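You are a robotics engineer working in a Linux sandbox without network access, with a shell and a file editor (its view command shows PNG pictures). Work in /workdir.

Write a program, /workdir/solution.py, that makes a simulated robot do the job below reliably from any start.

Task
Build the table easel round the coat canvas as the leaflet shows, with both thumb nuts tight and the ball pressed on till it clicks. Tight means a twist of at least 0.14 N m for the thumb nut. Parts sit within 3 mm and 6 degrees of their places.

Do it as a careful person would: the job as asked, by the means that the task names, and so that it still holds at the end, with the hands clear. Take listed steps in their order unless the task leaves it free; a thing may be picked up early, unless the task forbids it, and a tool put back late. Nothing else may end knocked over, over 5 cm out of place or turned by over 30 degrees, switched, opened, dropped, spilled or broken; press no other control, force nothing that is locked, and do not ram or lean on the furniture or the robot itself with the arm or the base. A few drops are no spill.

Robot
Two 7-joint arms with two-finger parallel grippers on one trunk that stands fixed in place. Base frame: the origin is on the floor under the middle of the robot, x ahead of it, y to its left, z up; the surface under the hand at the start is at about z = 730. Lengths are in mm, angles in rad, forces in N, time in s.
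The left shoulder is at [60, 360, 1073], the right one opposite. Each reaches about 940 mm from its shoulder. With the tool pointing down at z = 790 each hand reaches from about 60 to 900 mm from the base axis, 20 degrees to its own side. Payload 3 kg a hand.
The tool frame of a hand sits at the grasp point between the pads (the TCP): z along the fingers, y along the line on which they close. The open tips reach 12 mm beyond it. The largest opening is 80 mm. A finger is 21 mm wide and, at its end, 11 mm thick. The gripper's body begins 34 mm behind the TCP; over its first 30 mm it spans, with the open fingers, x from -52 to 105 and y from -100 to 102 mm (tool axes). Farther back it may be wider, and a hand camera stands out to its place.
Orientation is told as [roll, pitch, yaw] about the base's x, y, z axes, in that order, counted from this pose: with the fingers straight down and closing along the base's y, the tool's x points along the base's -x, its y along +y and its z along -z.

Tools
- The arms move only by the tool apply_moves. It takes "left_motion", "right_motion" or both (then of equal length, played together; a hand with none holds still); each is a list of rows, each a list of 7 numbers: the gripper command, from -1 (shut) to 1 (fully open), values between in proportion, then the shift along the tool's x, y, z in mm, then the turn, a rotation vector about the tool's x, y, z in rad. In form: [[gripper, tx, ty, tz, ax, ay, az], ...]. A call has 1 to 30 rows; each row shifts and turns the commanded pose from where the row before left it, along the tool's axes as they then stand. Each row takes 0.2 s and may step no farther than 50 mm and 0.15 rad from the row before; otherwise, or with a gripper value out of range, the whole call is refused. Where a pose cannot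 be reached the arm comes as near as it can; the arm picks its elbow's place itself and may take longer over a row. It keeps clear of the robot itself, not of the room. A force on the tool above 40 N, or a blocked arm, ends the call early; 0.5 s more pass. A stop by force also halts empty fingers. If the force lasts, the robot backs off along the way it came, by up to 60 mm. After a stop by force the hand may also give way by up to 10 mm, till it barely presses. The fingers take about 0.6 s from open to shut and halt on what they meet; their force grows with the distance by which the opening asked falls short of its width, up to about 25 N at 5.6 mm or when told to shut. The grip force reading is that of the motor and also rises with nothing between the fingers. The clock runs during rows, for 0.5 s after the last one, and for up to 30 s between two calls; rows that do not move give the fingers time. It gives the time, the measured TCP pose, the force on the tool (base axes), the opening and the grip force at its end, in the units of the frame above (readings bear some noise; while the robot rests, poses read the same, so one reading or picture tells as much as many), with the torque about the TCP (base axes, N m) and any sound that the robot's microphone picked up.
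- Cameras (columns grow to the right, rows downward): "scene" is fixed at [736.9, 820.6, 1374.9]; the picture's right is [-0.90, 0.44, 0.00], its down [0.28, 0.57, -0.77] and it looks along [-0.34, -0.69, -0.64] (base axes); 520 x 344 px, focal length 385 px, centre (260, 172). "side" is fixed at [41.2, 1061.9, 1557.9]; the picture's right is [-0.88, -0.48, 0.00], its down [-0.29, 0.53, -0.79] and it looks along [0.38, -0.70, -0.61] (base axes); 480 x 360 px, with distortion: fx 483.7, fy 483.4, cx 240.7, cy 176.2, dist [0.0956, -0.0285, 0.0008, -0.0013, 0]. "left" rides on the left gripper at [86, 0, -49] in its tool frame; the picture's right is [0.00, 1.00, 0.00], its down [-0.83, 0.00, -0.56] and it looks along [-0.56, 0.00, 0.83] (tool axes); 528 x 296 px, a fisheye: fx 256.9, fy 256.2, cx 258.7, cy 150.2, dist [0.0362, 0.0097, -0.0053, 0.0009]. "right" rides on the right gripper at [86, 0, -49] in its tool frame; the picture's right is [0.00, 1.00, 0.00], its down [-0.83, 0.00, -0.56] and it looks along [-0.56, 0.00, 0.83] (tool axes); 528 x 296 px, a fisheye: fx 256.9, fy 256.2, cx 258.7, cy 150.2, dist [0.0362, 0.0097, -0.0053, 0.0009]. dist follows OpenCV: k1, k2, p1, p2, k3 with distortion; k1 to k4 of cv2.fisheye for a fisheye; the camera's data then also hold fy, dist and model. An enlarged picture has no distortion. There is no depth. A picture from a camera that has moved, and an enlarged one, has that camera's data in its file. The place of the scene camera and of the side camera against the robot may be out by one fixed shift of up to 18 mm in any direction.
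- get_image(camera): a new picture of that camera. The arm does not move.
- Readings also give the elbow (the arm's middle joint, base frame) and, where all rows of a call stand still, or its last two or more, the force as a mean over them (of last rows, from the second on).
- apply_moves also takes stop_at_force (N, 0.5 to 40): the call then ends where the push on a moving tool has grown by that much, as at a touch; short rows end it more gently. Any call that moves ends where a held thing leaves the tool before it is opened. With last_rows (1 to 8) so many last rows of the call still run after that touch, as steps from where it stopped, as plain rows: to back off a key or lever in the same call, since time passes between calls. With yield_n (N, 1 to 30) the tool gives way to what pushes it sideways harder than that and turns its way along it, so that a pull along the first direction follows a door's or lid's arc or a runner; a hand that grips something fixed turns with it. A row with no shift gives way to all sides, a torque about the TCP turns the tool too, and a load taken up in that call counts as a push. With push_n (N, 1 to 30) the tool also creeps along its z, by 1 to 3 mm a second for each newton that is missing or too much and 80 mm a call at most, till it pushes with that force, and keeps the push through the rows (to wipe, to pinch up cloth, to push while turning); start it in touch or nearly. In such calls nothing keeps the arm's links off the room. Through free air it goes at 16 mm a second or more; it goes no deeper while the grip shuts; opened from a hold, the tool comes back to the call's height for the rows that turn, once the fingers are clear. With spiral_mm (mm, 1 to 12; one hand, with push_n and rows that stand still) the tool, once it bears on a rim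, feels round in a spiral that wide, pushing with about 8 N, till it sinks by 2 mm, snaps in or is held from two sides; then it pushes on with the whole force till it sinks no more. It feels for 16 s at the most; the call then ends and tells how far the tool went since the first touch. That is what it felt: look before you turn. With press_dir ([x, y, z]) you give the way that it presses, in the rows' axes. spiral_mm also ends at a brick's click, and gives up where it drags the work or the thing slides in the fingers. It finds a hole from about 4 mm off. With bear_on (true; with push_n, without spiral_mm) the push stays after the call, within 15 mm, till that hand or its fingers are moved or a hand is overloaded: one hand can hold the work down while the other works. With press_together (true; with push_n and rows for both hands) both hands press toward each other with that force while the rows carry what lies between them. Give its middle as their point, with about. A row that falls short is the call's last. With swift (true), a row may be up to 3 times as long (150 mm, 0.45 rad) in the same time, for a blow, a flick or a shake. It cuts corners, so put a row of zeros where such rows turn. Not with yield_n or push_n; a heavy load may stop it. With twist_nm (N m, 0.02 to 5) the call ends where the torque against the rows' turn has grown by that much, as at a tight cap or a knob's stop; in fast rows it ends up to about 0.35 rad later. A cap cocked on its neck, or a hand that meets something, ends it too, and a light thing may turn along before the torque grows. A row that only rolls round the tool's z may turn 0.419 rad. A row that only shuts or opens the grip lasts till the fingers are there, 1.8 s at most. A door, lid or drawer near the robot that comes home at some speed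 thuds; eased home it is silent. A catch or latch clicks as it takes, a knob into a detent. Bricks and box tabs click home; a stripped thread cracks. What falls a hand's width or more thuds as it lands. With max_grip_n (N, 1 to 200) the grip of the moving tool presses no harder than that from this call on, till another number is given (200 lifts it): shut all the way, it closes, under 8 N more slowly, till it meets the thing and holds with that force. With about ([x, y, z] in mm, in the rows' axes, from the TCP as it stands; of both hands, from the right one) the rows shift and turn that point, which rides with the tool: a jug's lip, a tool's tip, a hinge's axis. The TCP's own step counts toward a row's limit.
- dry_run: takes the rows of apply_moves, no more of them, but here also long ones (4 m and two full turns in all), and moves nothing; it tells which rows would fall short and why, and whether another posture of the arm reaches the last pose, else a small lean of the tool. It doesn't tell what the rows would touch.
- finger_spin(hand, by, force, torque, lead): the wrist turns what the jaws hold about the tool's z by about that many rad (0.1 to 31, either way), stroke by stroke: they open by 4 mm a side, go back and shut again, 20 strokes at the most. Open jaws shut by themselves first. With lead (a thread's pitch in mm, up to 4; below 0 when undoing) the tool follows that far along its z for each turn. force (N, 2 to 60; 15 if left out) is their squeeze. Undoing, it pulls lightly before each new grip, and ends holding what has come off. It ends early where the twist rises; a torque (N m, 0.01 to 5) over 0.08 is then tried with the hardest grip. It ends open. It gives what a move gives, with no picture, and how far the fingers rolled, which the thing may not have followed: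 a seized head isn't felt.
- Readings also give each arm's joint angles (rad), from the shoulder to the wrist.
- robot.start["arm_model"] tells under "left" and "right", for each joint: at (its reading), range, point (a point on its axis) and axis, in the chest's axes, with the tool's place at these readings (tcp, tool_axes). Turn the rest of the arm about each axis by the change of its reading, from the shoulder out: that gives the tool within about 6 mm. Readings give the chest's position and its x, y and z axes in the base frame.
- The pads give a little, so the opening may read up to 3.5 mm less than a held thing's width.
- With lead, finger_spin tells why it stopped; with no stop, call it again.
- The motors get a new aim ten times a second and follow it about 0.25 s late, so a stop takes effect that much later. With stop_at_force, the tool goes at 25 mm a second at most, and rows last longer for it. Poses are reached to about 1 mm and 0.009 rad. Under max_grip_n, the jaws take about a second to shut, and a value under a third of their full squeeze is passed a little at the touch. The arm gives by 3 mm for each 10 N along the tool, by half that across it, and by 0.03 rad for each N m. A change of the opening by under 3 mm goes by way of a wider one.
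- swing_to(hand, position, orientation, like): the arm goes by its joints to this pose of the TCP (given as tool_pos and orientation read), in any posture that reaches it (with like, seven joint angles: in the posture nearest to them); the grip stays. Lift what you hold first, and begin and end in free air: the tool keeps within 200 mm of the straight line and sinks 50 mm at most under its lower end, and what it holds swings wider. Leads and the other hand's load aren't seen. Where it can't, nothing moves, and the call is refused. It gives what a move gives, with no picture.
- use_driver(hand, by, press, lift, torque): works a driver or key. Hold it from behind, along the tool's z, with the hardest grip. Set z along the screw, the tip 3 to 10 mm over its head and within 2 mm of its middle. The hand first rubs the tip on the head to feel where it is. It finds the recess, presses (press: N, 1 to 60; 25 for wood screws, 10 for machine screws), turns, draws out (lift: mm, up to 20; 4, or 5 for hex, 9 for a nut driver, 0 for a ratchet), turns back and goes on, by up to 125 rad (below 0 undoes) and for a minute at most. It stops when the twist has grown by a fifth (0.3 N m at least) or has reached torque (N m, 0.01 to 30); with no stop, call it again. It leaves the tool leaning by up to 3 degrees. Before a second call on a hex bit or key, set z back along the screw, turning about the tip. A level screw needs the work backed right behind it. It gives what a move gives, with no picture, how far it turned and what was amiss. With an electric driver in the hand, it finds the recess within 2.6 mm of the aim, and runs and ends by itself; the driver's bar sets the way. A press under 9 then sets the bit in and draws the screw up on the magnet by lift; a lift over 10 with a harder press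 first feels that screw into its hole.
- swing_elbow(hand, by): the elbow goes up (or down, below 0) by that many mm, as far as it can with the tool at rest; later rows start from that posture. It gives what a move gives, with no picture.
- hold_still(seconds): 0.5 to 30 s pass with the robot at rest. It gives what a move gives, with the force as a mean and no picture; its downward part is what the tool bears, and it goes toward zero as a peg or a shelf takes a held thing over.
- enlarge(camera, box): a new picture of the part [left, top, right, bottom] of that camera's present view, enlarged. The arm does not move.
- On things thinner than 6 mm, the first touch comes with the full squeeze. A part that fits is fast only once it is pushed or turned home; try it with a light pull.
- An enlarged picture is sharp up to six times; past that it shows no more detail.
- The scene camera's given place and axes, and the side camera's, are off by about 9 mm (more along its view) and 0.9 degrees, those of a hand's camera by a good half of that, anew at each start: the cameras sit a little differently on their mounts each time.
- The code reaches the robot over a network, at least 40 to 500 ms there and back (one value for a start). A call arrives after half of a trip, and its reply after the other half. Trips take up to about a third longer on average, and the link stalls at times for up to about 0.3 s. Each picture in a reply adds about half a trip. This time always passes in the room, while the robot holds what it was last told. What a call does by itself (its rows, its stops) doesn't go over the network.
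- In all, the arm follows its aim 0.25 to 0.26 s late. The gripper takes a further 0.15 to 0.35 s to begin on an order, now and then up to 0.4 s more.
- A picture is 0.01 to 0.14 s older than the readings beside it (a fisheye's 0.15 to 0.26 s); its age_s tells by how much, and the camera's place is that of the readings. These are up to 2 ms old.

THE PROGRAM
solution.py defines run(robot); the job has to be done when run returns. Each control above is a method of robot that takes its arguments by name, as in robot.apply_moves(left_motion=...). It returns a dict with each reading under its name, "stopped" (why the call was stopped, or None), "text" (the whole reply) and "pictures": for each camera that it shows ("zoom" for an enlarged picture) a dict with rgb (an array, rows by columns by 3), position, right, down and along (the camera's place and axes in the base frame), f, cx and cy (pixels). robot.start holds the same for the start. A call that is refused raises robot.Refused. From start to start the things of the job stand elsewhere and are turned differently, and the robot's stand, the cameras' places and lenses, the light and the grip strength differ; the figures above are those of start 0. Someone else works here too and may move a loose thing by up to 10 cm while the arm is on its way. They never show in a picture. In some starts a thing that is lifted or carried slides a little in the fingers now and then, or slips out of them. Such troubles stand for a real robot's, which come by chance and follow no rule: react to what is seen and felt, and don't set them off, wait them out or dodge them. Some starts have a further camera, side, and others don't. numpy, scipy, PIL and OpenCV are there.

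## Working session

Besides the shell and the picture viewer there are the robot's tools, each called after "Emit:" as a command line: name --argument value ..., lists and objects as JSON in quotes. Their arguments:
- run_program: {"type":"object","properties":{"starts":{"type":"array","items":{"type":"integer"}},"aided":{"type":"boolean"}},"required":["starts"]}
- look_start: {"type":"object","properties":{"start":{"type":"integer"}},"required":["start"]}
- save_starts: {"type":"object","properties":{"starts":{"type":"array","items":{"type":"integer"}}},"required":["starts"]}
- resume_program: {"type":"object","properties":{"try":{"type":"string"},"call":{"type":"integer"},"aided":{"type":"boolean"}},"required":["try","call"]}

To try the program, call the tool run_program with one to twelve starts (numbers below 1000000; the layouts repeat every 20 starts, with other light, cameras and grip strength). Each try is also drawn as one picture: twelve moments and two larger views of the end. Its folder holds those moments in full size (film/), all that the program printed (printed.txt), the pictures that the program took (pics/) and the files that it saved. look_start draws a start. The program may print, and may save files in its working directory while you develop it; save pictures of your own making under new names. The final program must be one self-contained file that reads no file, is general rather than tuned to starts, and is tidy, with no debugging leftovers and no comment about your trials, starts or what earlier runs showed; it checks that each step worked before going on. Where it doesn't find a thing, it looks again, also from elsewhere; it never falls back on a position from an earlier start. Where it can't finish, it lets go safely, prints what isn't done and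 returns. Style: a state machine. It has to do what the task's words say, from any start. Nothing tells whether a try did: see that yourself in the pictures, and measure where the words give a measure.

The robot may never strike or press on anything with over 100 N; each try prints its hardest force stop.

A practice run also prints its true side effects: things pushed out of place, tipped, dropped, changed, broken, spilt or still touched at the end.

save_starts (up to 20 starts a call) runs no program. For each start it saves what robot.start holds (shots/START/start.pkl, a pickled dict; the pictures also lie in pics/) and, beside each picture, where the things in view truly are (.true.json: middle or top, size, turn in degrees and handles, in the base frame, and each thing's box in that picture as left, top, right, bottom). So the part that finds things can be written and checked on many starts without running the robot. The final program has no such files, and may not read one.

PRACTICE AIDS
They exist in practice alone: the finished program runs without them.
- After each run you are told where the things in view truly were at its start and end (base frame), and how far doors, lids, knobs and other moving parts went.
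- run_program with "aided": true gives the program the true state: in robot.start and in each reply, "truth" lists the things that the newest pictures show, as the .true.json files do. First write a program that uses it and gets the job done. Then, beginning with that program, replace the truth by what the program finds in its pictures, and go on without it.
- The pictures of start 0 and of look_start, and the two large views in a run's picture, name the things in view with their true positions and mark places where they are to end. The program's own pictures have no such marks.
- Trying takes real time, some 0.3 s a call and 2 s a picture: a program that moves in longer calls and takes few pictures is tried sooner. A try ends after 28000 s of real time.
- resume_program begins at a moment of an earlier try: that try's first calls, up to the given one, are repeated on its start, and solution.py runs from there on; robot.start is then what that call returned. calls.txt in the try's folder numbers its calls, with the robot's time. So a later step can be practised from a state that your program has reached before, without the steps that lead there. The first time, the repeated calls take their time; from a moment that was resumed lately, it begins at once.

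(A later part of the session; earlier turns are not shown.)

```bash
cd /workdir && cat src/d_arms.py src/e_world.py
```

```text
# ---------------------------------------------------------------------------
# The arms: their reach, their outline, and their commands
# ---------------------------------------------------------------------------

SIDES = ('left', 'right')
TOOL_DOWN = np.diag([-1.0, 1.0, -1.0])
MOUNT = frame((86.2, 0, -48.6), tool_frame((0, 0, 0), (-0.5636, 0, 0.8260), (-0.8260, 0, -0.5636))[:3, :3])
LENS = (257.0, np.array([258.7, 150.2]), np.array([528, 296]))    # focal length, centre, size
FINGER_TIP, FINGER_HALF = 12.0, 10.5


class Trouble(Exception):
    """A step did not work out."""


class Refusal(Trouble):
    """The robot would not carry out a command."""


@functools.lru_cache(maxsize=None)
def hand_boxes(opening):
    """The hand as boxes in tool axes: middles and half sizes. The first eight are the fingers."""
    spans = [((-FINGER_HALF, FINGER_HALF), sorted((side * (opening / 2 + inner), side * (opening / 2 + outer))), z)
             for side in (-1, 1)
             for inner, outer, z in ((0, 11, (0, FINGER_TIP)), (0, 14, (-9, 0)), (3, 19, (-20, -9)),
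                                     (5, 25, (-36, -20)))]
    spans += [((-21, 21), (-101, 102), (-60, -35)), ((-27, 27), (-101, 102), (-112, -60)),
              ((-44, 44), (-92, 92), (-152, -110)), ((-52, -27), (-18, 18), (-83, -45))]
    spans += [(x, (-5, 5), z) for x, z in (((27, 45), (-100, -84)), ((45, 62), (-93, -76)), ((62, 80), (-85, -68)))]
    spans += [(x, (-14, 14), z) for x, z in (((84, 97), (-84, -50)), ((74, 103), (-80, -59)), ((74, 109), (-76, -67)))]
    spans = np.array(spans, float)
    return spans.mean(2), (spans[..., 1] - spans[..., 0]) / 2


def box_corners(middles, halves):
    signs = np.array(list(itertools.product((-1, 1), repeat=3)))
    return middles[:, None] + signs * halves[:, None]


def box_distance(points, middles, halves):
    """Each point's distance from the nearest of the boxes; below 0 inside."""
    points, middles, halves = (np.asarray(a.T, np.float32, 'C') for a in (points, middles, halves))
    out = np.abs(points[:, None] - middles[..., None]) - halves[..., None]
    return (np.sqrt((np.maximum(out, 0) ** 2).sum(0)) + np.minimum(out.max(0), 0)).min(0)


@functools.lru_cache(maxsize=None)
def hand_shape(opening):
    shape = Shape()
    for corners in box_corners(*hand_boxes(opening)):
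        shape.solid(corners)
    return shape.done(spacing=7.0)


@functools.lru_cache(maxsize=None)
def finger_shape(opening):
    """The fingers, a little enlarged, as they screen the hand's own camera."""
    shape = Shape()
    middles, halves = hand_boxes(opening)
    for corners in box_corners(middles[:8], halves[:8] + (0, 1, 0)):
        shape.solid(corners)
    return shape.done(spacing=30.0)


class Chain:
    """One arm's joints, for many postures at a time."""

    def __init__(self, model, chest):
        self.at = np.array(model['at'])
        self.low, self.high = np.array(model['range']).T
        self.points = apply(chest, model['point'])
        self.axes = unit(model['axis']) @ chest[:3, :3].T
        self.tool = chest @ frame(model['tcp'], np.array(model['tool_axes']).T)
        self.skews = np.array([np.cross(np.eye(3), a) for a in self.axes])

    def forward(self, q):
        """Tool poses, and the points and axes of the joints."""
        q = np.atleast_2d(q) - self.at
        R, t = np.tile(np.eye(3), (len(q), 1, 1)), np.zeros((len(q), 3))
        points, axes = [], []
        for angle, point, axis, K in zip(q.T, self.points, self.axes, self.skews):
            points.append(R @ point + t)
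            axes.append(R @ axis)
            R = R @ (np.eye(3) + np.sin(angle)[:, None, None] * K
                     + (1 - np.cos(angle))[:, None, None] * (K @ K))
            t = points[-1] - R @ point
        T = np.tile(np.eye(4), (len(q), 1, 1))
        T[:, :3, :3], T[:, :3, 3] = R @ self.tool[:3, :3], R @ self.tool[:3, 3] + t
        return T, np.stack(points, 1), np.stack(axes, 1)

    def _guess(self, targets):
        """An elbow-up posture that faces each target, with the hand rolled to suit."""
        q = np.tile([0, 0.1, 0, 1.9, 0, 1.1, -0.8], (len(targets), 1))
        out = targets[:, :3, 3] - 200 * targets[:, :3, 2] - self.points[0]
        q[:, 0] = np.arctan2(out[:, 1], out[:, 0]) * np.sign(self.axes[0, 2])
        T, _, axes = self.forward(q)
        D = T[:, :3, :3].transpose(0, 2, 1) @ targets[:, :3, :3]
        roll = np.arctan2(D[:, 1, 0] - D[:, 0, 1], D[:, 0, 0] + D[:, 1, 1])
        q[:, 6] += roll * np.sign((axes[:, 6] * T[:, :3, 2]).sum(1))
        q[:, 6] = (q[:, 6] + np.pi) % (2 * np.pi) - np.pi
        return q

    def solve(self, targets, start=None):
        """Joint angles for the poses, and how much strain each means (inf: out of reach)."""
        targets = np.reshape(targets, (-1, 4, 4))
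        q = self._guess(targets) if start is None else np.array(np.broadcast_to(start, (len(targets), 7)))
        middle, half = (self.high + self.low) / 2, (self.high - self.low) / 2
        for i in range(40):
            q = np.clip(q, self.low + 0.03, self.high - 0.03)
            T, points, axes = self.forward(q)
            error = np.hstack([(targets[:, :3, 3] - T[:, :3, 3]) / 300, Rotation.from_matrix(
                targets[:, :3, :3] @ T[:, :3, :3].transpose(0, 2, 1)).as_rotvec()])
            size = np.linalg.norm(error, axis=1)
            if i == 39 or (i > 15 and size.max() < 1e-3):
                break
            J = np.concatenate([np.cross(axes, T[:, None, :3, 3] - points) / 300, axes], 2)
            pull = -(0.15 * q * [0, 0, 1, 0, 0.15, 0, 0] + 0.3 * ((q - middle) / half) ** 15) * (i < 28)
            wanted = error / np.maximum(1, size / 0.4)[:, None] - np.einsum('nji,nj->ni', J, pull)
            damped = J.transpose(0, 2, 1) @ J + 0.002 * np.eye(6)
            q = q + pull + (J @ np.linalg.solve(damped, wanted[..., None]))[..., 0]
        room = np.minimum(q - self.low, self.high - q)
        strain = ((np.maximum(0, 1 - room / 0.35) ** 2).sum(1) * 3 + 0.25 * q[:, 2] ** 2 + 0.08 * q[:, 4] ** 2
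                  + 6 * np.maximum(0, 0.95 - q[:, 3]) ** 2 + 2 * np.maximum(0, 0.35 - q[:, 5]) ** 2)
        return q, np.where(size < 2e-3, strain, np.inf)

    def links(self, q):
        """Balls that cover the arm up to the hand: middles and radii."""
        T, points, _ = self.forward(q)
        shoulder, bend, elbow, wrist, last = points[0, [1, 2, 3, 4, 6]]
        back = T[0, :3, 2]
        pieces = [(shoulder, bend, 5, 75), (elbow, wrist, 10, 62),
                  (wrist, last - 112 * back, 4, 52), (last - 112 * back, last - 45 * back, 4, 47)]
        middles = np.vstack([np.linspace(a, b, n) for a, b, n, _ in pieces])
        return middles, np.concatenate([np.full(n, r) for _, _, n, r in pieces])


class Arm:
    """One arm with its gripper and camera."""

    def __init__(self, rig, side):
        self.rig, self.side = rig, side
        self.outward = Y if side == 'left' else -Y
        self.chain = Chain(rig.start['arm_model'][side],
                           frame(rig.start['chest position'], np.array(rig.start['chest axes']).T))
        self.camera = Camera()
        self.held, self.grasp = None, None    # the part in the fingers, and the tool's pose in its axes
        self.width = 0.0                      # of the part, where it is held
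        self.read(rig.start)
        self.aim = self.pose                  # the commanded pose
        self.grip = 1.0

    def read(self, reply):
        R = Rotation.from_euler('xyz', reply[self.side + '_orientation']).as_matrix() @ TOOL_DOWN
        self.pose = frame(reply[self.side + '_tool_pos'], R)
        self.q = np.array(reply[self.side + '_joint angles'])
        self.force = np.array(reply[self.side + '_ft_force'])
        self.opening = reply[self.side + '_opening']
        if self.held:
            self.held.pose = self.pose @ inv(self.grasp)

    def rows(self, poses, pace):
        rows, last = [], self.aim
        for pose in poses:
            distance, angle = gap(last, pose)
            n, first = int(np.ceil(max(distance / pace, angle / min(0.008 * pace, 0.14), 1e-6))), last
            for i in range(n):
                following = between(first, pose, (i + 1) / n)
                step, last = inv(last) @ following, following
                rows.append([self.grip, *map(float, step[:3, 3]), *map(float, rotvec(step))])
        return rows

    def send(self, rows, **options):
        """Play rows, and keep track of the commanded pose."""
        reply = self.rig.call('apply_moves', **{self.side + '_motion': rows}, **options)
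        start, stopped = self.aim, reply['stopped']
        for row in rows:
            self.aim = self.aim @ frame(row[1:4], rot(row[4:]))
        if stopped and "row's line" in stopped:
            line = self.aim[:3, 3] - start[:3, 3]
            self.aim = between(start, self.aim, (self.pose[:3, 3] - start[:3, 3]) @ line / (line @ line + 1e-9))
        elif stopped:
            self.aim = self.pose
        self.check_hold()
        return reply

    def follow(self, poses, pace, **options):
        """Play poses one after the other; gives why the arm stopped early, or None."""
        rows = self.rows(poses, pace)
        for i in range(0, len(rows), 30):
            stopped = self.send(rows[i:i + 30], **options)['stopped']
            if stopped:
                return stopped
        return None

    def move(self, *poses, pace=8.0):
        """Go along straight lines through free air."""
        stopped = self.follow(poses, pace)
        distance, angle = gap(self.pose, self.aim)
        if stopped or distance > 8 or angle > 0.05:
            self.aim = self.pose
            raise Trouble(f'the {self.side} arm did not get there: {stopped or "it fell short"}')

    def feel(self, pose, force, pace=5.0):
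        """Go slowly and straight to a pose; tells whether a push of that force ended it first."""
        return bool(self.follow([pose], pace, stop_at_force=force))

    def swing(self, pose, posture):
        """Go through free air by the joints, so that the elbow ends where it is meant to."""
        angles = Rotation.from_matrix(pose[:3, :3] @ TOOL_DOWN).as_euler('xyz')
        reply = self.rig.call('swing_to', hand=self.side, position=pose[:3, 3].tolist(),
                              orientation=angles.tolist(), like=posture.tolist())
        self.aim = pose
        if reply['stopped'] or gap(self.pose, pose)[0] > 6:
            self.aim = self.pose
            self.check_hold()
            raise Trouble(f'the {self.side} arm was stopped: {reply["stopped"]}')
        self.check_hold()

    def check_hold(self):
        if self.held and self.opening < self.width - 7:
            kind, self.held = self.held.kind, None
            raise Trouble(f'the {kind} slipped out of the fingers')

    def set_opening(self, width, **options):
        self.grip = float(np.clip(width / 40 - 1, -1, 1))
        self.send([[self.grip, 0, 0, 0, 0, 0, 0]], **options)

    def picture(self, point, size):
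        """An enlarged picture of about size mm round a point."""
        self.rig.come_to_rest()
        focal, centre, frame_size = LENS
        q = apply(inv(self.pose @ MOUNT @ self.camera.offset), point)
        off = max(np.hypot(q[0], q[1]), 1e-6)
        angle = np.arctan2(off, q[2])
        middle = centre + focal * angle * (1 + 0.036 * angle ** 2) * q[:2] / off
        half = float(np.clip(focal * np.arctan(size / 2 / np.linalg.norm(q)), 30, 147))
        middle = np.clip(middle, half, frame_size - half)
        box = [int(v) for v in (*(middle - half), *(middle + half))]
        picture = self.rig.robot.enlarge(camera=self.side, box=box)['pictures']['zoom']
        view = View(picture, self.camera)
        self.pose = view.given @ inv(MOUNT)
        if self.held:
            self.held.pose = self.pose @ inv(self.grasp)
        view.screens = [((finger_shape if arm is self else hand_shape)(round(arm.opening)), arm.pose)
                        for arm in self.rig.arms]
        return view


class Rig:
    """Both arms, kept up to date with each reply of the robot."""

    def __init__(self, robot):
        self.robot, self.start = robot, robot.start
        self.arms = [Arm(self, side) for side in SIDES]
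        self.resting = True
        self.heard = ''                       # all that the robot has told since this was last cleared

    def other(self, arm):
        return self.arms[arm is self.arms[0]]

    def call(self, tool, **arguments):
        try:
            reply = getattr(self.robot, tool)(**arguments)
        except self.robot.Refused as refusal:
            raise Refusal(f'{tool} was refused: {refusal}') from None
        for arm in self.arms:
            arm.read(reply)
        self.resting = tool == 'hold_still'
        self.heard += reply['text']
        return reply

    def come_to_rest(self):
        """Pictures are older than their readings, so the arms must have stood for a moment."""
        if not self.resting:
            self.call('hold_still', seconds=0.6)
# ---------------------------------------------------------------------------
# What stands where, and how an arm gets about between it
# ---------------------------------------------------------------------------

TABLE_HEIGHT = 730.0
FAR = 40.0                 # clearances are not told apart beyond this


class Thing:
    """Something in the room, with its best known pose."""

    def __init__(self, kind, pose):
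        self.kind, self.pose = kind, pose
        self.built_in = kind in ('mat', 'room', 'leaflet', 'box')

    @property
    def shape(self):
        return SHAPES[self.kind]

    @property
    def centre(self):
        return apply(self.pose, self.shape.centre)


class World:
    """The table with all that has been found on it."""

    def __init__(self):
        self.things = []
        self.mat = None

    def floor(self, points):
        """The height of the mat or the table under the points."""
        points = np.asarray(points, float)
        if not self.mat:
            return np.full(points.shape[:-1], TABLE_HEIGHT + MAT_THICKNESS)
        off_mat = (np.abs(apply(inv(self.mat.pose), points)[..., :2]) > MAT_HALF).any(-1)
        return self.mat.pose[2, 3] - MAT_THICKNESS * off_mat

    def lift(self, shape, pose):
        """How high a thing is over the mat or the table."""
        points = apply(pose, shape.cloud)
        return (points[:, 2] - self.floor(points)).min()

    def on_table(self, points):
        local = apply(inv(self.mat.pose), points)[..., :2]
        return ((local > TABLE[0] + 2) & (local < TABLE[1] - 2)).all(-1)

    def add(self, kind, pose):
        self.things.append(Thing(kind, pose))
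        return self.things[-1]

    def loose(self):
        return [thing for thing in self.things if not thing.built_in]

    def solids(self, *but):
        return [(thing.shape, thing.pose) for thing in self.things if thing not in but]


class Space:
    """What one arm has to keep clear of: the things, and the other arm as it is and at the poses ahead of it."""

    def __init__(self, world, arm, but=(), ahead=(), alone=False, around=None):
        self.world, self.arm = world, arm
        other = arm.rig.other(arm)
        solids = world.solids(arm.held, *but)
        self.balls, self.radii = np.zeros((0, 3)), np.zeros(0)
        if not alone:
            solids += [(hand_shape(round(other.opening)), pose) for pose in (other.pose, *ahead)]
            postures = [other.q, *(other.chain.solve(np.array(ahead), other.q)[0] if ahead else ())]
            self.balls, self.radii = map(np.concatenate, zip(*map(other.chain.links, postures)))
        self.cloud = np.vstack([np.zeros((1, 3))] + [apply(T, shape.cloud) for shape, T in solids])
        self.tree = cKDTree(self.cloud, balanced_tree=False)
        if around:
            self.cloud = self.cloud[np.linalg.norm(self.cloud - around[0], axis=1) < around[1]]

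    def height(self, poses, opening):
        """How far the hand's lowest point is over the table, for one pose or many."""
        corners = box_corners(*hand_boxes(round(opening))).reshape(-1, 3)
        corners = corners @ np.swapaxes(poses[..., :3, :3], -1, -2) + poses[..., None, :3, 3]
        return (corners[..., 2] - self.world.floor(corners)).min(-1)

    def hand(self, pose, opening, far=FAR):
        """The hand's distance from all but the table."""
        boxes, back = hand_boxes(round(opening)), inv(pose)
        x, y, z = near = (back[:3, :3] @ self.cloud.T + back[:3, 3:]).astype(np.float32)
        slab = (np.abs(x) < 44 + far) & (np.abs(y) < 102 + far) | (np.abs(x - 29) < 81 + far) & (np.abs(y) < 18 + far)
        fingers = (np.abs(x) < FINGER_HALF + far) & (np.abs(y) < opening / 2 + 25 + far) & (z < FINGER_TIP + far)
        near = near[:, (z > -152 - far) & (slab & (z < far - 35) | fingers)]
        return min(box_distance(near.T, *boxes).min(initial=far),
                   (box_distance(apply(back, self.balls), *boxes) - self.radii).min(initial=far))

    def load(self, shape, pose):
        """A carried part's distance from other things, and its height over the table."""
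        points = apply(pose, shape.cloud[::1 + len(shape.cloud) // 250])
        distance = min(self.tree.query(points, distance_upper_bound=FAR)[0].min(), FAR)
        return distance, (points[:, 2] - self.world.floor(points)).min()

    def links(self, q, arm):
        """An arm's distance from everything."""
        balls, radii = arm.chain.links(q)
        apart = np.linalg.norm(balls[:, None] - self.balls, axis=2) - radii[:, None] - self.radii
        return min((self.tree.query(balls, distance_upper_bound=120)[0] - radii).min(), apart.min(initial=FAR),
                   (balls[:, 2] - radii - self.world.floor(balls)).min())

    def room(self, pose, q):
        """Distance from things and height over the table, of the arm as it is loaded now."""
        arm = self.arm
        room = np.array([min(self.hand(pose, arm.opening), self.links(q, arm)), self.height(pose, arm.opening)])
        if arm.held:
            room = np.minimum(room, self.load(arm.held.shape, pose @ inv(arm.grasp)))
        return room


def joint_path(arm, postures):
    """Tool poses and postures, close together, along straight moves of the joints."""
    chain, steps = arm.chain, [postures[0]]
    for a, b in zip(postures, postures[1:]):
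        probe = chain.forward(np.linspace(a, b, 9))[0]
        size = max(max(d / 38, angle / 0.125) for d, angle in map(gap, probe, probe[1:]))
        steps += list(np.linspace(a, b, int(8 * size) + 2)[1:])
    return chain.forward(np.array(steps))[0], steps


def legs(arm, a, b):
    """Postures from a on to b, between which the tool's way is nearly straight."""
    points = arm.chain.forward(np.linspace(a, b, 9))[0][:, :3, 3]
    bulge = np.linalg.norm(points - np.linspace(points[0], points[-1], 9), axis=1).max()
    if bulge < 110 and points[:, 2].min() > points[[0, -1], 2].min() - 25:
        return [b]
    return legs(arm, a, (a + b) / 2) + legs(arm, (a + b) / 2, b)


def routes(arm, goal):
    """Lists of poses to go by on the way to goal, the plainest first."""
    start, shoulder = arm.pose, arm.chain.points[1]
    yield []

    def raised(pose, height, inward=0.0):
        offset = inward * unit((shoulder - pose[:3, 3]) * (1, 1, 0))
        return shifted(pose, offset + max(height - pose[2, 3], 0) * Z)

    low, high = sorted((start[2, 3], goal[2, 3]))
    heights = sorted({high, high + 50, *(h for h in (900, 980, 1060, 1130, 1200) if h > high + 80)})
    for height in heights:
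        yield [raised(start, height), raised(goal, height)]
        for inward in (90, 200):
            yield [raised(start, height, inward), raised(goal, height, inward)]
    for height, back in itertools.product(heights[1:], (60, 130)):
        out, into = start @ frame(-back * Z), goal @ frame(-back * Z)
        yield [out, raised(out, height, back), raised(into, height, back), into]
    rest = rest_pose(arm)
    for lift in (0, 60, 140):
        yield [shifted(start, lift * Z), rest, shifted(goal, lift * Z)]


def rest_pose(arm):
    return frame((340, 0, TABLE_HEIGHT + 420) + 450 * arm.outward, TOOL_DOWN)


def plan_travel(world, arm, goal):
    """The postures to go by on a clear way to goal, or None."""
    space = Space(world, arm)
    (last,), (strain,) = arm.chain.solve(goal)
    if np.isinf(strain):
        return None
    ends = [(pose, space.room(pose, q)) for pose, q in ((arm.pose, arm.q), (goal, last))]

    def clear(pose, q, wanted):
        for end, room in ends:
            distance, angle = gap(end, pose)
            wanted = np.minimum(wanted, room - 2 + 0.2 * max(distance - 20, 0))
        return (space.room(pose, q) >= wanted).all()

    for wanted in ((30, 65), (14, 45)):
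        for route in routes(arm, goal):
            postures = [arm.q, last]
            if route:
                starts = [arm.q if 2 * i < len(route) else last for i in range(len(route))]
                between_them, strains = arm.chain.solve(np.array(route), np.array(starts))
                if strains.max() > strain + 3:
                    continue
                postures = [arm.q, *between_them, last]
            poses, steps = joint_path(arm, postures)
            order = np.argsort(np.arange(len(poses)) % 4, kind='stable')
            if all(clear(poses[i], steps[i], np.array(wanted)) for i in order):
                return [q for a, b in zip(postures, postures[1:]) for q in legs(arm, a, b)]
    return None


def travel(world, arm, goal, way=None):
    """Take the hand to a pose through free air."""
    distance, angle = gap(arm.pose, goal)
    if distance < 2 and angle < 0.015:
        return
    way = way or plan_travel(world, arm, goal)
    if not way:
        raise Trouble(f'the {arm.side} arm finds no clear way')
    for posture in way[:-1]:
        if np.abs(posture - arm.q).max() > 0.05:
            arm.swing(arm.chain.forward(posture)[0][0], posture)
    arm.swing(goal, way[-1])


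def try_travel(world, arm, goal):
    """Tells whether there was a clear way to a pose, and the robot took it."""
    way = plan_travel(world, arm, goal)
    try:
        if way:
            travel(world, arm, goal, way)
    except Refusal:
        return False
    return bool(way)


def park(world, arm):
    travel(world, arm, rest_pose(arm))


@functools.lru_cache(maxsize=None)
def view_stations(elevations):
    """Camera poses at unit distance that look at the origin."""
    stations = []
    for elevation, azimuth, roll in itertools.product(elevations, range(0, 360, 24), (-35, 0, 35)):
        a, e = azimuth * DEG, elevation * DEG
        along = np.array([np.cos(a) * np.cos(e), np.sin(a) * np.cos(e), -np.sin(e)])
        aside = np.clip((elevation - 56) * 0.4, -5, 12) * DEG
        stations.append(tool_frame(-along, along, Z) @ turn(roll * DEG * Z) @ turn(-aside * X))
    return np.array(stations)


def go_and_see(world, arm, points, distance, dislike, but=(), ahead=(), elevations=(84, 68, 54, 41, 29)):
    """Take the hand's camera to where it sees the points well; tells whether it got there.

    dislike gives a cost for each direction from the points to the camera.
    """
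    middle, stations = points.mean(0), view_stations(elevations)
    space, other = Space(world, arm, ahead=ahead), arm.rig.other(arm)
    screens = [*world.solids(*but), (hand_shape(round(other.opening)), other.pose)]
    good = []
    for stretch in (1.0, 1.4, 1.9, 2.5):
        if len(good) > 3 and 1.2 * (stretch - 1) > sorted(good, key=lambda entry: entry[0])[1][0] - 0.2:
            break
        cameras = stations.copy()
        cameras[:, :3, 3] = middle + distance * stretch * stations[:, :3, 3]
        poses = cameras @ inv(MOUNT @ arm.camera.offset)
        postures, strains = arm.chain.solve(poses)
        costs = strains + dislike(stations[:, :3, 3]) + 1.2 * (stretch - 1) + 0.12 * np.abs(postures - arm.q).max(1)
        for i in np.argsort(costs):
            if np.isinf(costs[i]) or (len(good) > 5 and costs[i] > sorted(cost for cost, _ in good)[3]):
                break
            if (space.room(poses[i], postures[i]) > (28, 55)).all():
                good.append((costs[i] + 4 * screened(cameras[i, :3, 3], points, screens).mean(), poses[i]))
    return any(try_travel(world, arm, pose) for _, pose in sorted(good, key=lambda entry: entry[0])[:10])
```

```bash
cd /workdir && cat src/g_scout.py src/i_steps.py src/j_handling.py
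```

```text
# ---------------------------------------------------------------------------
# Looking about with the hands' cameras
# ---------------------------------------------------------------------------

LOOSE = ('upright', 'upright', 'peg', 'peg', 'ledge', 'rail', 'nut', 'nut', 'mast', 'clamp', 'ball',
         'drawer', 'pot', 'brush')
CANVAS_STAND = frame((130, -275, 0))                   # on the mat
# Where the cameras stand over the mat, for each hand.
STATIONS = (((-240, 170), (-10, 170), (-130, -40)), ((-240, -300), (-10, -310), (-130, -140)))


def direction(azimuth, elevation):
    """From a thing toward a viewer; azimuth 0 is the robot's side of it (degrees)."""
    a, e = azimuth * DEG, elevation * DEG
    return np.array([-np.cos(a) * np.cos(e), np.sin(a) * np.cos(e), np.sin(e)])


def outline_points(thing):
    return apply(thing.pose, thing.shape.cloud[::1 + len(thing.shape.cloud) // 40])


class Scout:
    """Finds the things on the table and keeps their poses up to date."""

    def __init__(self, rig, world):
        self.rig, self.world = rig, world
        self.box = None
        self.sweeps = 0

    def take_turn(self, arm):
        """Send the other arm out of the way."""
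        park(self.world, self.rig.other(arm))
        return arm

    def nearer_arm(self, point):
        return min(self.rig.arms, key=lambda arm: np.linalg.norm(arm.chain.points[1] - point))

    def first_look(self):
        """Find the mat from high up."""
        world, views = self.world, []
        for arm in self.rig.arms:
            arm.move(shifted(arm.pose, 60 * Z), pace=20)
        for ahead, aside in ((400, 260), (500, 340), (300, 200)):
            for arm in self.rig.arms[::-1]:
                travel(world, arm, frame((ahead, 0, TABLE_HEIGHT + 500) + aside * arm.outward, TOOL_DOWN)
                       @ turn(0.1 * Y))
            for arm, y in itertools.product(self.rig.arms, (-260, 260)):
                views.append(arm.picture(arm.pose[:3, 3] * (1, 1, 0) + (220, y, TABLE_HEIGHT), 900))
            pose = find_mat(views)
            if pose is not None:
                world.mat = world.add('mat', pose)
                world.add('room', pose)
                return views
        raise Trouble('the work mat is not in sight')

    def sweep(self):
        """Pictures of the whole table, from other places each time."""
        views, phase = [], 2.4 * self.sweeps
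        stray = 70 * min(self.sweeps, 1) * np.array([np.cos(phase), np.sin(phase)])
        self.sweeps += 1
        for arm, stations in zip(self.rig.arms, STATIONS):
            self.take_turn(arm)
            for station in stations:
                pose = frame(apply(self.world.mat.pose, (*(station + stray), 400)) + 86 * X, TOOL_DOWN) @ turn(0.12 * Y)
                inward = unit((arm.chain.points[1] - pose[:3, 3]) * (1, 1, 0))
                choices = [shifted(pose, d * inward) for d in range(0, 400, 15)]
                pose = choices[np.argmin(np.maximum(arm.chain.solve(np.array(choices))[1], 1.0))]
                if try_travel(self.world, arm, pose):
                    views += [arm.picture(pose[:3, 3] + (50, y, -400), 470) for y in (-170, 170)]
        return views

    def table_area(self):
        return apply(self.world.mat.pose, (70, -110, 0)), (300, 560)

    def find_fixed(self, views):
        """The leaflet, the canvas and the box."""
        world, mat = self.world, self.world.mat.pose
        leaflet = find_print('leaflet', views, mat @ frame((240, 0, -MAT_THICKNESS)), (72, 150, 21))[1]
        canvas = self.find_canvas(views, mat @ CANVAS_STAND)
        known = [(SHAPES['leaflet'], leaflet)] + [(SHAPES['canvas'], canvas)] * (canvas is not None)
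        found = find_parts(world, ['box'], views, known, *self.table_area())
        if canvas is None or not found:
            return False
        world.add('leaflet', leaflet)
        world.add('canvas', canvas)
        self.box = world.add('box', level(found[0][1]))
        return True

    @staticmethod
    def find_canvas(views, expected):
        for reach in ((6, 6, 0), (126, 126, 45)):
            score, pose = find_print('canvas', views, expected, reach)
            if score > 0.5:
                return pose
        return None

    def box_views(self, arm):
        """Pictures of the box from all round, which tell how the camera sits on the hand."""
        views = []
        for azimuth, elevation in ((-60, 50), (0, 30), (60, 50), (0, 84)):
            wish = direction(azimuth, elevation)
            if go_and_see(self.world, arm, outline_points(self.box), 270,
                          lambda directions: 3 * np.linalg.norm(directions - wish, axis=1), but=[self.box]):
                views.append(arm.picture(self.box.centre, 290))
        return views

    def survey(self):
        """Find everything, and calibrate the cameras on it."""
        world = self.world
        first, views = self.first_look(), []
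        for _ in range(3):
            views += self.sweep()
            calibrate([world.mat], views, (16, 12, 10, 8, 6, 4, 3, 2))
            for view in first:
                view.correct()
            if self.find_fixed(views + first):
                break
        else:
            raise Trouble('the box or the canvas is not in sight')
        for arm in self.rig.arms[::-1]:
            views += self.box_views(self.take_turn(arm))
        calibrate([world.mat, self.box], views, (10, 8, 6, 5, 4, 3, 3, 2, 2, 1.5))
        self.add_found(views, *self.table_area())
        sturdy = [part for part in world.loose() if MATERIAL.get(part.kind) == 'beech']
        calibrate([world.mat, self.box, *sturdy], views, (3, 2, 2, 1.5, 1, 1))
        self.search_blind_spots(views)

    def known(self, *but):
        """The solids that hide or explain parts of a picture."""
        return [(thing.shape, thing.pose) for thing in self.world.things
                if thing not in but and thing.kind not in ('mat', 'room')]

    def missing(self):
        return list((Counter(LOOSE) - Counter(thing.kind for thing in self.world.things)).elements())

    def add_found(self, views, middle, half):
        for kind, pose in find_parts(self.world, self.missing(), views, self.known(), middle, half):
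            self.world.add(kind, pose)

    def search_blind_spots(self, views):
        """While parts are missing, look at the places that the views show worst."""
        world, (middle, half) = self.world, self.table_area()
        spots = middle + [(x, y, 0) for x in range(-half[0], half[0], 20) for y in range(-half[1], half[1], 20)]
        reach = np.min([np.linalg.norm(spots - arm.chain.points[1], axis=1) for arm in self.rig.arms], 0)
        spots = spots[world.on_table(spots) & (reach < 900)] + 6 * Z
        spots = spots[~screened(middle + 1e5 * Z, spots, self.known())]
        shown = np.linalg.norm(spots - self.box.centre, axis=1) / 400
        for _ in range(4):
            if not self.missing():
                return
            for view in views:
                seen = view.contains(view.project(spots), 10) & ~view.hidden(spots, self.known())
                shown += seen * unit(view.eye - spots)[:, 2] ** 2
            patch = np.linalg.norm(spots - spots[shown.argmin()], axis=1) < 80
            shown[patch] += 1.5
            views = self.look_round(spots[patch], 300, 260)
            self.add_found(views, spots[patch].mean(0), (130, 130))

    def look_round(self, points, size, distance, but=()):
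        """Two pictures of some points, from well separated directions if the hand gets there."""
        views, middle = [], points.mean(0)
        arm = self.take_turn(self.nearer_arm(middle))

        def dislike(directions):
            cost = 0.4 * np.abs(directions[:, 2] - (0.9 if views else 0.62))
            return cost + sum(5 * np.maximum(directions @ unit(view.eye - middle) - 0.62, 0) for view in views)

        for _ in range(2):
            if go_and_see(self.world, arm, points, distance, dislike, but, elevations=(84, 68, 54, 41)):
                views.append(arm.picture(middle, size))
        return views

    def inspect(self, part):
        """Look closely at a loose part and renew its pose; gives the views, or None if it is gone."""
        radius = part.shape.radius
        views = self.look_round(outline_points(part), 2 * radius + 50, max(170, 2.6 * radius), [part])
        if part.kind == 'canvas':
            pose = self.find_canvas(views, part.pose)
            found = [] if pose is None else [('canvas', pose)]
        else:
            kinds = ['peg', 'nut'] if MATERIAL[part.kind] == 'brass' else [part.kind]
            others = self.known(part)
            found = [(kind, lay_flat(self.world, kind, pose, views, others)) for kind, pose in
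                     find_parts(self.world, kinds, views, others, part.centre, (radius + 30,) * 2, part)]
        if not found:
            return None
        before = part.centre
        part.kind, part.pose = found[0]
        return views if np.linalg.norm(part.centre - before) < 15 else self.inspect(part)

    def look_for(self, part):
        """Forget where a part was, and search round that place."""
        self.world.things.remove(part)
        middle = np.r_[part.centre[:2], self.world.floor(part.centre)]
        patch = middle + [(x, y, 10) for x in range(-90, 91, 45) for y in range(-90, 91, 45)]
        self.add_found(self.look_round(patch, 420, 330), middle, (190, 190))

    def find(self, kind, near):
        """A loose part of a kind, freshly seen, with the views of it."""
        for _ in range(6):
            parts = [part for part in self.world.loose() if part.kind == kind]
            if not parts:
                views = self.sweep()
                self.add_found(views, *self.table_area())
                self.search_blind_spots(views)
                continue
            part = min(parts, key=lambda part: np.linalg.norm(part.centre - near))
            views = self.inspect(part)
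            if not views:
                self.look_for(part)
            elif part.kind == kind:
                return part, views
        raise Trouble(f'no {kind} is in sight')
# ---------------------------------------------------------------------------
# The leaflet's steps
# ---------------------------------------------------------------------------

SOCKET_DEPTH, MAST_DEPTH = 20.0, 13.0
LEDGE_LEVEL = PEG_HOLE + 6.35
RAIL_TOP = SHOULDER + 18
HOVER = 16.0               # how far from its hole a part waits while it is lined up


def on_easel(x, y, z, R=None):
    """A pose in the box's axes; x, y and z count along the leaning easel, from between the uprights' feet."""
    return SOCKETS @ frame((x, y, z - SOCKET_DEPTH), R)


# place: the part's pose in the box's axes; on: the earlier steps' parts that it fits to;
# way: its offsets from that place, in its own axes, from where it enters outward.
Step = namedtuple('Step', 'name kind place on way')
SIDE_Y = {'right': -POST_Y, 'left': POST_Y}
UPRIGHTS = ['right upright', 'left upright']
STEPS = [
    *[Step(f'{side} upright', 'upright', on_easel(0, y, 0), ['box'], [SOCKET_DEPTH * Z]) for side, y in SIDE_Y.items()],
    *[Step(f'{side} peg', 'peg', on_easel(PEG_PIN - 7, y, PEG_HOLE, swing(Z, -X)), [f'{side} upright'], [PEG_PIN * Z])
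      for side, y in SIDE_Y.items()],
    Step('ledge', 'ledge', on_easel(0, 0, LEDGE_LEVEL), UPRIGHTS, [(SHOULDER - LEDGE_LEVEL) * Z, (166 - LEDGE_LEVEL) * Z]),
    Step('head rail', 'rail', on_easel(0, 0, SHOULDER), UPRIGHTS, [28 * Z]),
    *[Step(f'{side} thumb nut', 'nut', on_easel(0, y, RAIL_TOP), [f'{side} upright'], [10 * Z])
      for side, y in SIDE_Y.items()],
    Step('mast', 'mast', on_easel(0, 0, RAIL_TOP - MAST_DEPTH), ['head rail'], [MAST_DEPTH * Z]),
    Step('canvas', 'canvas', on_easel(-22.5, 0, LEDGE_LEVEL + 12), ['ledge'], [5 * Z, 11 * Z, 11 * Z - 8 * X]),
    Step('clamp', 'clamp', on_easel(0, 0, LEDGE_LEVEL + 162), ['mast'], [28 * Z, 38 * Z]),
    Step('ball', 'ball', on_easel(0, 0, RAIL_TOP - MAST_DEPTH + 88), ['mast'], [10 * Z]),
    Step('drawer', 'drawer', frame((-77.5, 0, SLOT_Z[0] + 0.5)), ['box'], [-118.5 * X]),
    Step('pot', 'pot', frame((*RING, DECK)), ['box'], [6 * Z]),
    Step('brush', 'brush', frame((CLIP_X, 24.4, DECK + 14)), ['box'], [7 * Z])]
TIPS = {'drawer': 118.5 * X}                           # the end that goes in first, if not the origin
# How far short of its place the hand may let a part go, if not at the place itself.
LET_GO = {'peg': (0, 4, 8), 'ledge': (9, 14), 'drawer': (62, 75), 'brush': (0, 2, 4, 6)}
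# How hard a part is pushed home (N). Harder level pushes would slide the box.
PUSH_FORCE = {'peg': 3.0, 'drawer': 3.5, 'nut': 3.0, 'canvas': 4.0, 'clamp': 4.0, 'pot': 4.0, 'ball': 30.0}
LEDGE_CANT = 3 * DEG       # the ledge goes onto one upright before the other
NUT_LEAD, NUT_TWIST = 1.0, 0.2
PLACES = {'box': np.eye(4), **{step.name: step.place for step in STEPS}}


def offsets_in(step):
    """A part's offsets from its place: where the hand may let it go, and on out to where it waits."""
    offsets = [short * unit(step.way[0]) for short in LET_GO.get(step.kind, (0,))]
    stops = [offsets[-1], *step.way]
    stops.append(stops[-1] + HOVER * unit(stops[-1] - stops[-2]))
    for a, b in zip(stops, stops[1:]):
        offsets += list(np.linspace(a, b, int(np.linalg.norm(b - a) / 18) + 2)[1:])
    return offsets


def along_thread(grip):
    return grip.pose[2, 2] < -0.996 and np.hypot(*grip.pose[:2, 3]) < 4


def easel_berth(world, rig, part, step, place):
    """Where a step's part is built in. A nut has to be held along its thread."""
    return Berth(world, rig, part, [place @ frame(offset) for offset in offsets_in(step)], (10, 6),
                 len(LET_GO.get(step.kind, (0,))), lambda grip: step.kind != 'nut' or along_thread(grip))
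# ---------------------------------------------------------------------------
# Taking hold and letting go
# ---------------------------------------------------------------------------

def grasp(arm, part, tool, grip):
    """Bring the open fingers straight up to a pose round a part, and shut them on it."""
    if (arm.feel(tool @ frame(-12 * Z), 5) or arm.feel(tool, 5, pace=2.5)) and gap(arm.pose, tool)[0] > 3.5:
        raise Trouble('the fingers met something on their way')
    arm.set_opening(0)
    note('closed', arm.opening, p6(inv(tool) @ arm.pose), arm.force)  # dev
    if abs(arm.opening + 1 - grip.width) > 3.5:
        raise Trouble(f'the fingers did not shut on the {part.kind} as they should')
    arm.held, arm.width = part, grip.width
    arm.grasp = grip.pose @ frame(apply(inv(tool), arm.pose[:3, 3]) * (1, 0, 1))


def back_out(world, arm):
    """Draw the hand straight back till it is clear."""
    space = Space(world, arm)
    for distance in range(int(STROKE), 150, 20):
        if space.hand(arm.aim @ frame(-distance * Z), arm.opening) > 15:
            break
    else:
        distance = STROKE
    arm.move(arm.aim @ frame(-distance * Z))


def release(world, arm, opening):
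    arm.held = None
    arm.set_opening(opening)
    note('released', arm.force, arm.opening)  # dev
    back_out(world, arm)


def get_clear(world, arm):
    """Open an idle hand that has shut on something, and take it away from what it is close to."""
    if arm.grip == -1 and arm.opening > 2:
        arm.set_opening(arm.opening + 10)
    space = Space(world, arm)
    if min(space.hand(arm.pose, arm.opening), space.height(arm.pose, arm.opening) - 15) < 12:
        back_out(world, arm)
```

```bash
cd /workdir && cat src/h_grips.py
```

```text
# ---------------------------------------------------------------------------
# Choosing how to hold a part
# ---------------------------------------------------------------------------

Grip = namedtuple('Grip', 'pose width cost')           # pose: the tool's, in the part's axes

# The line on which the fingers may close, the part's width there, and points between the pads.
GRIP_SITES = {
    'upright': [(axis, 14, [(0, 0, z) for z in (85, 110, 50)]) for axis in (X, Y)],
    'mast': [(axis, width, [(0, 0, z) for z in (52, 72, 25)]) for axis, width in ((X, 10), (Y, 18))],
    'ledge': [(X, 51, [(-12.5, y, 9) for y in (12.5, -12.5, 45, -45)]),
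              (Z, 16.7, [(-22, y, 8.3) for y in (25, -25)]), (Z, 12, [(2, y, 6) for y in (25, -25)])],
    'rail': [(X, 26, [(0, y, 9) for y in (0, 35, -35)]), (Z, 18, [(0, y, 9) for y in (25, -25)])],
    'clamp': [(Y, 44, [(-13, 0, 8)]), (X, 48, [(-13, 0, 8)]), (Z, 16, [(-19, y, 8) for y in (10, -10)])],
    'canvas': [(X, 16, [(0, y, 138) for y in (25, -25, 34, -34)])],
    'drawer': [(Y, 56, [(x, 0, 12) for x in (40, 60, 95)]), (Z, 22, [(40, y, 11) for y in (26, -26)])],
    'peg': [(Y, 12.7, [(0, 0, z) for z in (31, 25)]), (Z, 39, [(0, 0, 19.5)])],
    'nut': [(Y, 23.4, [(0, 0, 9)]), (Z, 14, [(0, 0, 7)])],
    'ball': [(Y, 23.8, [(0, 0, 11.8)])],
    'pot': [(Y, 34.4, [(0, 0, 20)])],
    'brush': [(X, 10, [(0, -7, 0)])]}
# Where the fingertips may push a part home.
PUSH_SITES = {'upright': [(0, 0, 166)], 'peg': [(0, 0, 39)], 'ledge': [(2, 0, 12)], 'mast': [(0, 0, 98)],
              'rail': [(0, y, 18) for y in (20, -20)], 'clamp': [(-8, y, 16) for y in (20, -20)],
              'ball': [(0, 0, 23.7)], 'drawer': [(-14, 0, 11)], 'pot': [(0, y, 30) for y in (16, -16)]}
STROKE = 60.0              # how far the open hand comes straight up to a part


def symmetries(kind):
    """The turns that leave a part looking and fitting the same."""
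    count = 36 if kind == 'brush' else 24 if kind in ROUND else 2 if kind in ('upright', 'mast', 'rail') else 1
    return np.array([turn(2 * np.pi * i / count * ROUND.get(kind, Z)) for i in range(count)])


def stands_clear(kind, pose, opening, outs):
    """Whether the hand at a pose misses a part that is shifted by each of outs, in tool axes."""
    cloud = SHAPES[kind].cloud
    cloud = apply(inv(pose), cloud[::1 + len(cloud) // 1200])
    return all(box_distance(cloud + out, *hand_boxes(round(opening))).min() > 1.5 for out in outs)


@functools.lru_cache(maxsize=None)
def grips(kind):
    """All ways to hold a part in which the hand touches it with the pads alone."""
    found = []
    for closing, width, points in GRIP_SITES[kind]:
        straight = X if closing is Z else -Z
        flips = (1,) if len(symmetries(kind)) > 1 and closing is not Z else (1, -1)
        tilts = range(-30, 31, 10) if kind in ROUND and closing is Z else range(-180, 180, 10)
        for point, depth, tilt, flip in itertools.product(points, (11, 7.5, 5, 3), tilts, flips):
            approach = rot(tilt * DEG * closing) @ straight
            square = approach if kind == 'ball' else rot(round(tilt / 90) * np.pi / 2 * closing) @ straight
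            slant = np.linalg.norm(np.cross(approach, square))
            corner = FINGER_TIP * (approach @ square) + FINGER_HALF * slant
            pose = tool_frame(point + (depth - corner) * square, approach, flip * closing)
            if stands_clear(kind, pose, width + 6, (0 * Z, 20 * Z)):
                lever = np.linalg.norm(point - SHAPES[kind].centre)
                found.append(Grip(pose, width, 0.012 * lever + 0.004 * (11 - depth) ** 3 + 0.3 * slant))
    return found


@functools.lru_cache(maxsize=None)
def pokes(kind):
    """Poses in which the shut fingers' tips, or an edge of them, bear on a part to push it home."""
    found, inward = [], X if kind == 'drawer' else -Z
    spins = (0,) if kind in ROUND else range(0, 360, 30)
    tilts = (0,) if kind == 'ball' else range(-70, 71, 10)
    for point, spin, tilt in itertools.product(PUSH_SITES.get(kind, ()), spins, tilts):
        closing = rot(spin * DEG * inward) @ Y
        pose = tool_frame(point, rot(tilt * DEG * closing) @ inward, closing)
        local = inward @ pose[:3, :3]
        pose = pose @ frame((-FINGER_HALF * np.sign(local[0].round(3)), 0, -FINGER_TIP))
        if stands_clear(kind, pose, 0, (2.5 * local, 12 * local)):
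            found.append(Grip(pose, 0.0, 0.5 * abs(local[0])))
    return found


# One arm's use of a grip at a place: the cost so far, the tool's pose there, how wide the fingers
# open, at which pose of the way they let go, and the use that this one follows.
Option = namedtuple('Option', 'cost arm grip tool opening stop before', defaults=[None] * 4)


def fresh_options(arms, choices):
    return [Option(grip.cost, arm, grip) for arm in arms for grip in choices]


def cheapest_first(options):
    return sorted(options, key=lambda option: option.cost)


class Berth:
    """A place where a part is taken or left.

    way lists the part's poses from that place outward, and it may be let go at any of the first
    `stops` of them. spares are the gaps that the open fingers may leave round it, the widest first.
    """

    def __init__(self, world, rig, part, way, spares, stops=1, suits=lambda grip: True):
        self.space = Space(world, rig.arms[0], but=[part], alone=True, around=(way[0][:3, 3], 330 + part.shape.radius))
        self.way, self.spares, self.stops, self.suits = np.array(way), spares, stops, suits
        self.turns = symmetries(part.kind)
        self.rated = {}

    def room(self, poses, opening):
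        """The least clearance of the hand along some poses, told up to 8 mm."""
        free = min(8, self.space.height(poses[0], opening) + 3)
        for pose in poses:
            if free > 1.2:
                free = min(free, self.space.hand(pose, opening, 8))
        return free

    def rate(self, hold, width):
        """The cost of cramped room for a hold, how wide to open the fingers, and where."""
        key = hold.tobytes(), width
        if key not in self.rated:
            best, carried, closed = (np.inf, None, None), self.way @ hold, 8
            for stop in reversed(range(self.stops)):
                closed = min(closed, self.room(carried[stop:None if stop == self.stops - 1 else stop + 1], width))
                stroke = [carried[stop] @ frame(-out * Z) for out in (0, 14, 34, STROKE)]
                for spare in self.spares if closed > 1.2 else ():
                    free = min(closed, self.room(stroke, width + spare))
                    cost = ((8 - free) / 5) ** 2 + 0.05 * (self.spares[0] - spare) + 0.3 * stop
                    if free > 1.2 and cost < best[0]:
                        best = cost, min(width + spare, 80), stop
                    if free == closed:
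                        break
            self.rated[key] = best
        return self.rated[key]

    def usable(self, grip):
        """The grip under those turns of the part that keep the hand above the table."""
        holds = self.turns @ grip.pose
        tools = self.way[self.stops - 1] @ holds
        return holds[(tools[:, 2, 2] < 0.3) & (self.space.height(tools, grip.width + self.spares[-1]) > 1.2)]

    def extend(self, options, most=None):
        """The options, or the cheapest of them, carried on to this place as far as they can be."""
        usable = ((option, self.usable(option.grip)) for option in cheapest_first(options) if self.suits(option.grip))
        usable = list(itertools.islice(((option, holds) for option, holds in usable if len(holds)), most))
        found = []
        for arm in dict.fromkeys(option.arm for option, _ in usable):
            own = [(option, holds) for option, holds in usable if option.arm is arm]
            stack = np.concatenate([holds for _, holds in own])
            near, strains = arm.chain.solve(self.way[0] @ stack)
            far, more = arm.chain.solve(self.way[-1] @ stack, near)
            strains, end = np.maximum(strains, more), 0
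            for option, holds in own:
                best, limit, end = None, option.cost + 6, end + len(holds)
                for i in end - len(holds) + np.argsort(strains[end - len(holds):end]):
                    if option.cost + strains[i] > limit - 0.1:
                        break
                    cost, opening, stop = self.rate(stack[i], option.grip.width)
                    cost += option.cost + strains[i]
                    if cost < limit and min(self.space.links(q, arm) for q in (near[i], far[i])) > 10:
                        best = Option(cost, arm, option.grip, self.way[0] @ stack[i], opening, stop, option)
                        limit = cost
                found += [best] if best else []
        return cheapest_first(found)


def table_berth(world, rig, part, pose):
    return Berth(world, rig, part, [shifted(pose, lift * Z) for lift in (0, 15, 35, 60)], (16, 11, 7))


def plan_takes(world, rig, part):
    """The ways to pick a part up, the cheapest first. A thin bar may be taken askew: it rolls as the fingers shut."""
    options, found = fresh_options(rig.arms, grips(part.kind)), []
    for skew in (0, 11, 22) if part.kind in ('mast', 'upright') else (0,):
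        for sign in {np.sign(skew), -np.sign(skew)} if not found or found[0].cost > 2 else ():
            berth = table_berth(world, rig, part, part.pose @ turn(sign * skew * DEG * Z))
            found = cheapest_first(found + [take._replace(cost=take.cost + 0.1 * skew) for take in berth.extend(options)])
    return found


# ---------------------------------------------------------------------------
# Changing the grip: from hand to hand, or by way of the table
# ---------------------------------------------------------------------------

PASSING_SPARE = 12.0
# The ways in which a part stays lying when it is put down.
STEADY_RESTS = {**{kind: ups[:1] for kind, ups in RESTS.items()}, 'canvas': [], 'upright': [Y, X], 'mast': [X, Y],
                'rail': [Z, X], 'peg': [X], 'nut': [Z, -Z]}


def hands_apart(poses, opening, other_opening):
    """The gap between a hand and another at each of some poses in its axes."""
    (middles, halves), (others, other_halves) = hand_boxes(round(opening)), hand_boxes(round(other_opening))
    theirs = poses[:, :3, :3].transpose(0, 2, 1)
    crossed = unit(np.cross(np.eye(3)[:, None], theirs[:, None]).reshape(-1, 9, 3))
    axes = np.concatenate([np.broadcast_to(np.eye(3), theirs.shape), theirs, crossed], 1).transpose(0, 2, 1)
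    centres = (others @ theirs + poses[:, None, :3, 3]) @ axes
    extents = (halves @ np.abs(axes))[:, :, None] + (other_halves @ np.abs(theirs @ axes))[:, None]
    return (np.abs((middles @ axes)[:, :, None] - centres[:, None]) - extents).max(3).min((1, 2))


def plan_hand_over(kind, holds, leaves):
    """Ways for the other hand to take over a held part, the cheapest first; tool is its pose in the giver's axes."""
    pairs = [(hold, leave) for hold in holds[:60] for leave in [x for x in leaves if x.arm is not hold.arm][:80]]
    if not pairs:
        return []
    turns = symmetries(kind)
    poses = np.concatenate([inv(hold.grip.pose) @ turns @ leave.grip.pose for hold, leave in pairs])
    costs = np.repeat([hold.cost + leave.cost for hold, leave in pairs], len(turns)) + 0.6 * (1 + poses[:, 2, 2])
    widths = np.repeat([(hold.grip.width, leave.grip.width) for hold, leave in pairs], len(turns), 0)
    order, found = np.array([i for i in np.argsort(costs) if poses[i, 2, 2] < 0.2][:20000]), []
    for chunk in np.split(order, range(400, len(order), 400)):
        if not len(chunk) or (len(found) > 8 and costs[chunk[0]] > cheapest_first(found)[0].cost):
            break
        for giving, taking in np.unique(widths[chunk], axis=0):
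            these = chunk[(widths[chunk] == (giving, taking)).all(1)]
            free = np.minimum(hands_apart(poses[these], giving, taking) + 1.5, 8)
            these, free = these[free > 2.7], free[free > 2.7]
            for back in (frame(-out * Z) for out in (0, 15, 40) if len(these)):
                free = np.minimum(free, hands_apart(poses[these] @ back, giving, taking + PASSING_SPARE))
                free = np.minimum(free, hands_apart(inv(back) @ poses[these], giving + PASSING_SPARE, taking))
            for i, room in zip(these[free > 2.5], free[free > 2.5]):
                hold, leave = pairs[i // len(turns)]
                found.append(Option(costs[i] + ((8 - room) / 5) ** 2, leave.arm, leave.grip, poses[i],
                                    leave.grip.width + PASSING_SPARE, 0, hold))
    return cheapest_first(found)


def meetings(world, giver, passing):
    """Poses for the giving hand, low over the table, that leave both arms at ease; the best first."""
    taker, wrists = giver.rig.other(giver), unit(Z - passing.tool[:3, 2])
    spots = np.array(list(itertools.product((400, 470, 540, 610), range(-240, 241, 120), (930, 1020, 1130))), float)
    spots = spots[world.on_table(spots - 30 * X)]
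    space = Space(world, giver, alone=True)
    room = space.tree.query(spots, distance_upper_bound=170)[0]
    spots = spots[np.argsort(np.abs(spots - (470, 0, 930)) @ (1, 0.6, 1) + 8 * (170 - np.minimum(room, 170)))[:8]]
    turns = [rot(yaw * Z) @ rot(roll * DEG * Y) @ swing(wrists, -giver.outward)
             for yaw in (0, -0.5, 0.5) for roll in range(0, 360, 15)]
    poses = np.array([frame(spot, R) for spot in spots for R in turns])
    (mine, strains), (theirs, more) = giver.chain.solve(poses), taker.chain.solve(poses @ passing.tool)
    costs = strains + more + 0.003 * (poses[:, 2, 3] - 930)
    for i in np.argsort(costs)[:60]:
        hands = [(poses[i], giver, mine[i]), (poses[i] @ passing.tool, taker, theirs[i])]
        if costs[i] < 6 and all(min(space.links(q, arm), space.height(pose, 80), space.hand(pose, 80),
                                    space.hand(pose @ frame(-STROKE * Z), 80)) > 25 for pose, arm, q in hands):
            yield poses[i]


def free_spots(world, rig, part):
    """Up to three places on the table with room round them, well within the arms' reach."""
    inset = 70 + part.shape.radius
    xs, ys = (np.arange(low + inset, high - inset, 20) for low, high in TABLE.T)
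    spots = apply(world.mat.pose, list(itertools.product(xs, ys, [0])))
    spots[:, 2] = world.floor(spots)
    cloud = Space(world, rig.arms[0], but=[part], alone=True).cloud
    low, tall = (cKDTree(points[:, :2]).query(spots[:, :2])[0]
                 for points in (cloud, cloud[cloud[:, 2] > world.mat.pose[2, 3] + 30]))
    reach = np.min([np.linalg.norm((spots - arm.chain.points[1])[:, :2], axis=1) for arm in rig.arms], 0)
    merit = (np.minimum(low - part.shape.radius, 45) + 0.35 * np.minimum(tall, 190) + (spots[:, 2] - TABLE_HEIGHT)
             - 0.25 * np.maximum(np.abs(reach - 520) - 70, 0) - 0.04 * np.abs(spots[:, 1]))
    merit[low < part.shape.radius + 4] = -np.inf
    for _ in range(3):
        if np.isfinite(merit.max()):
            yield spots[merit.argmax()]
            merit[np.linalg.norm(spots - spots[merit.argmax()], axis=1) < 130] = -np.inf


def resting(kind, up, yaw, spot):
    """The pose of a part that lies on a spot with one of its directions up."""
    shape = SHAPES[kind]
    pose = frame(R=rot(yaw * Z) @ swing(up, Z)) @ frame(-shape.centre)
    return shifted(pose, spot - apply(pose, shape.vertices)[:, 2].min() * Z)


def plan_stopover(world, rig, part, holds, leaves):
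    """Ways to put a held part down where it can be taken anew, the cheapest first."""
    found = []
    for spot in free_spots(world, rig, part):
        for up in STEADY_RESTS[part.kind]:
            upright = part.kind in ROUND and abs(up @ ROUND[part.kind]) > 0.99
            for yaw in np.linspace(0, 2 * np.pi, 1 if upright else 8, endpoint=False):
                berth = table_berth(world, rig, part, resting(part.kind, up, yaw, spot))
                for put in berth.extend(holds, 8)[:1]:
                    onward = min([option.cost for option in berth.extend(leaves, 10)], default=7)
                    found.append(put._replace(cost=put.cost + onward))
    return cheapest_first(found)


Route = namedtuple('Route', 'by option')               # by: 'direct', 'hand_over' or 'stopover'


def plan_route(world, rig, part, holds, berth):
    """The best way to go on toward a berth from any of some holds on a part, or None."""
    direct = berth.extend(holds)
    routes = [(option.cost, Route('direct', option)) for option in direct[:1]]
    if holds and (not direct or direct[0].cost > holds[0].cost + 4.5):
        leaves = berth.extend(fresh_options(rig.arms, grips(part.kind)))
        routes += [(option.cost + 2.5, Route('stopover', option))
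                   for option in plan_stopover(world, rig, part, holds, leaves)[:1]]
        routes += [(option.cost + 3.5, Route('hand_over', option))
                   for option in plan_hand_over(part.kind, holds, leaves)[:8]
                   if next(meetings(world, option.before.arm, option), None) is not None][:1]
    return min(routes, key=lambda entry: entry[0], default=(0, None))[1]
```

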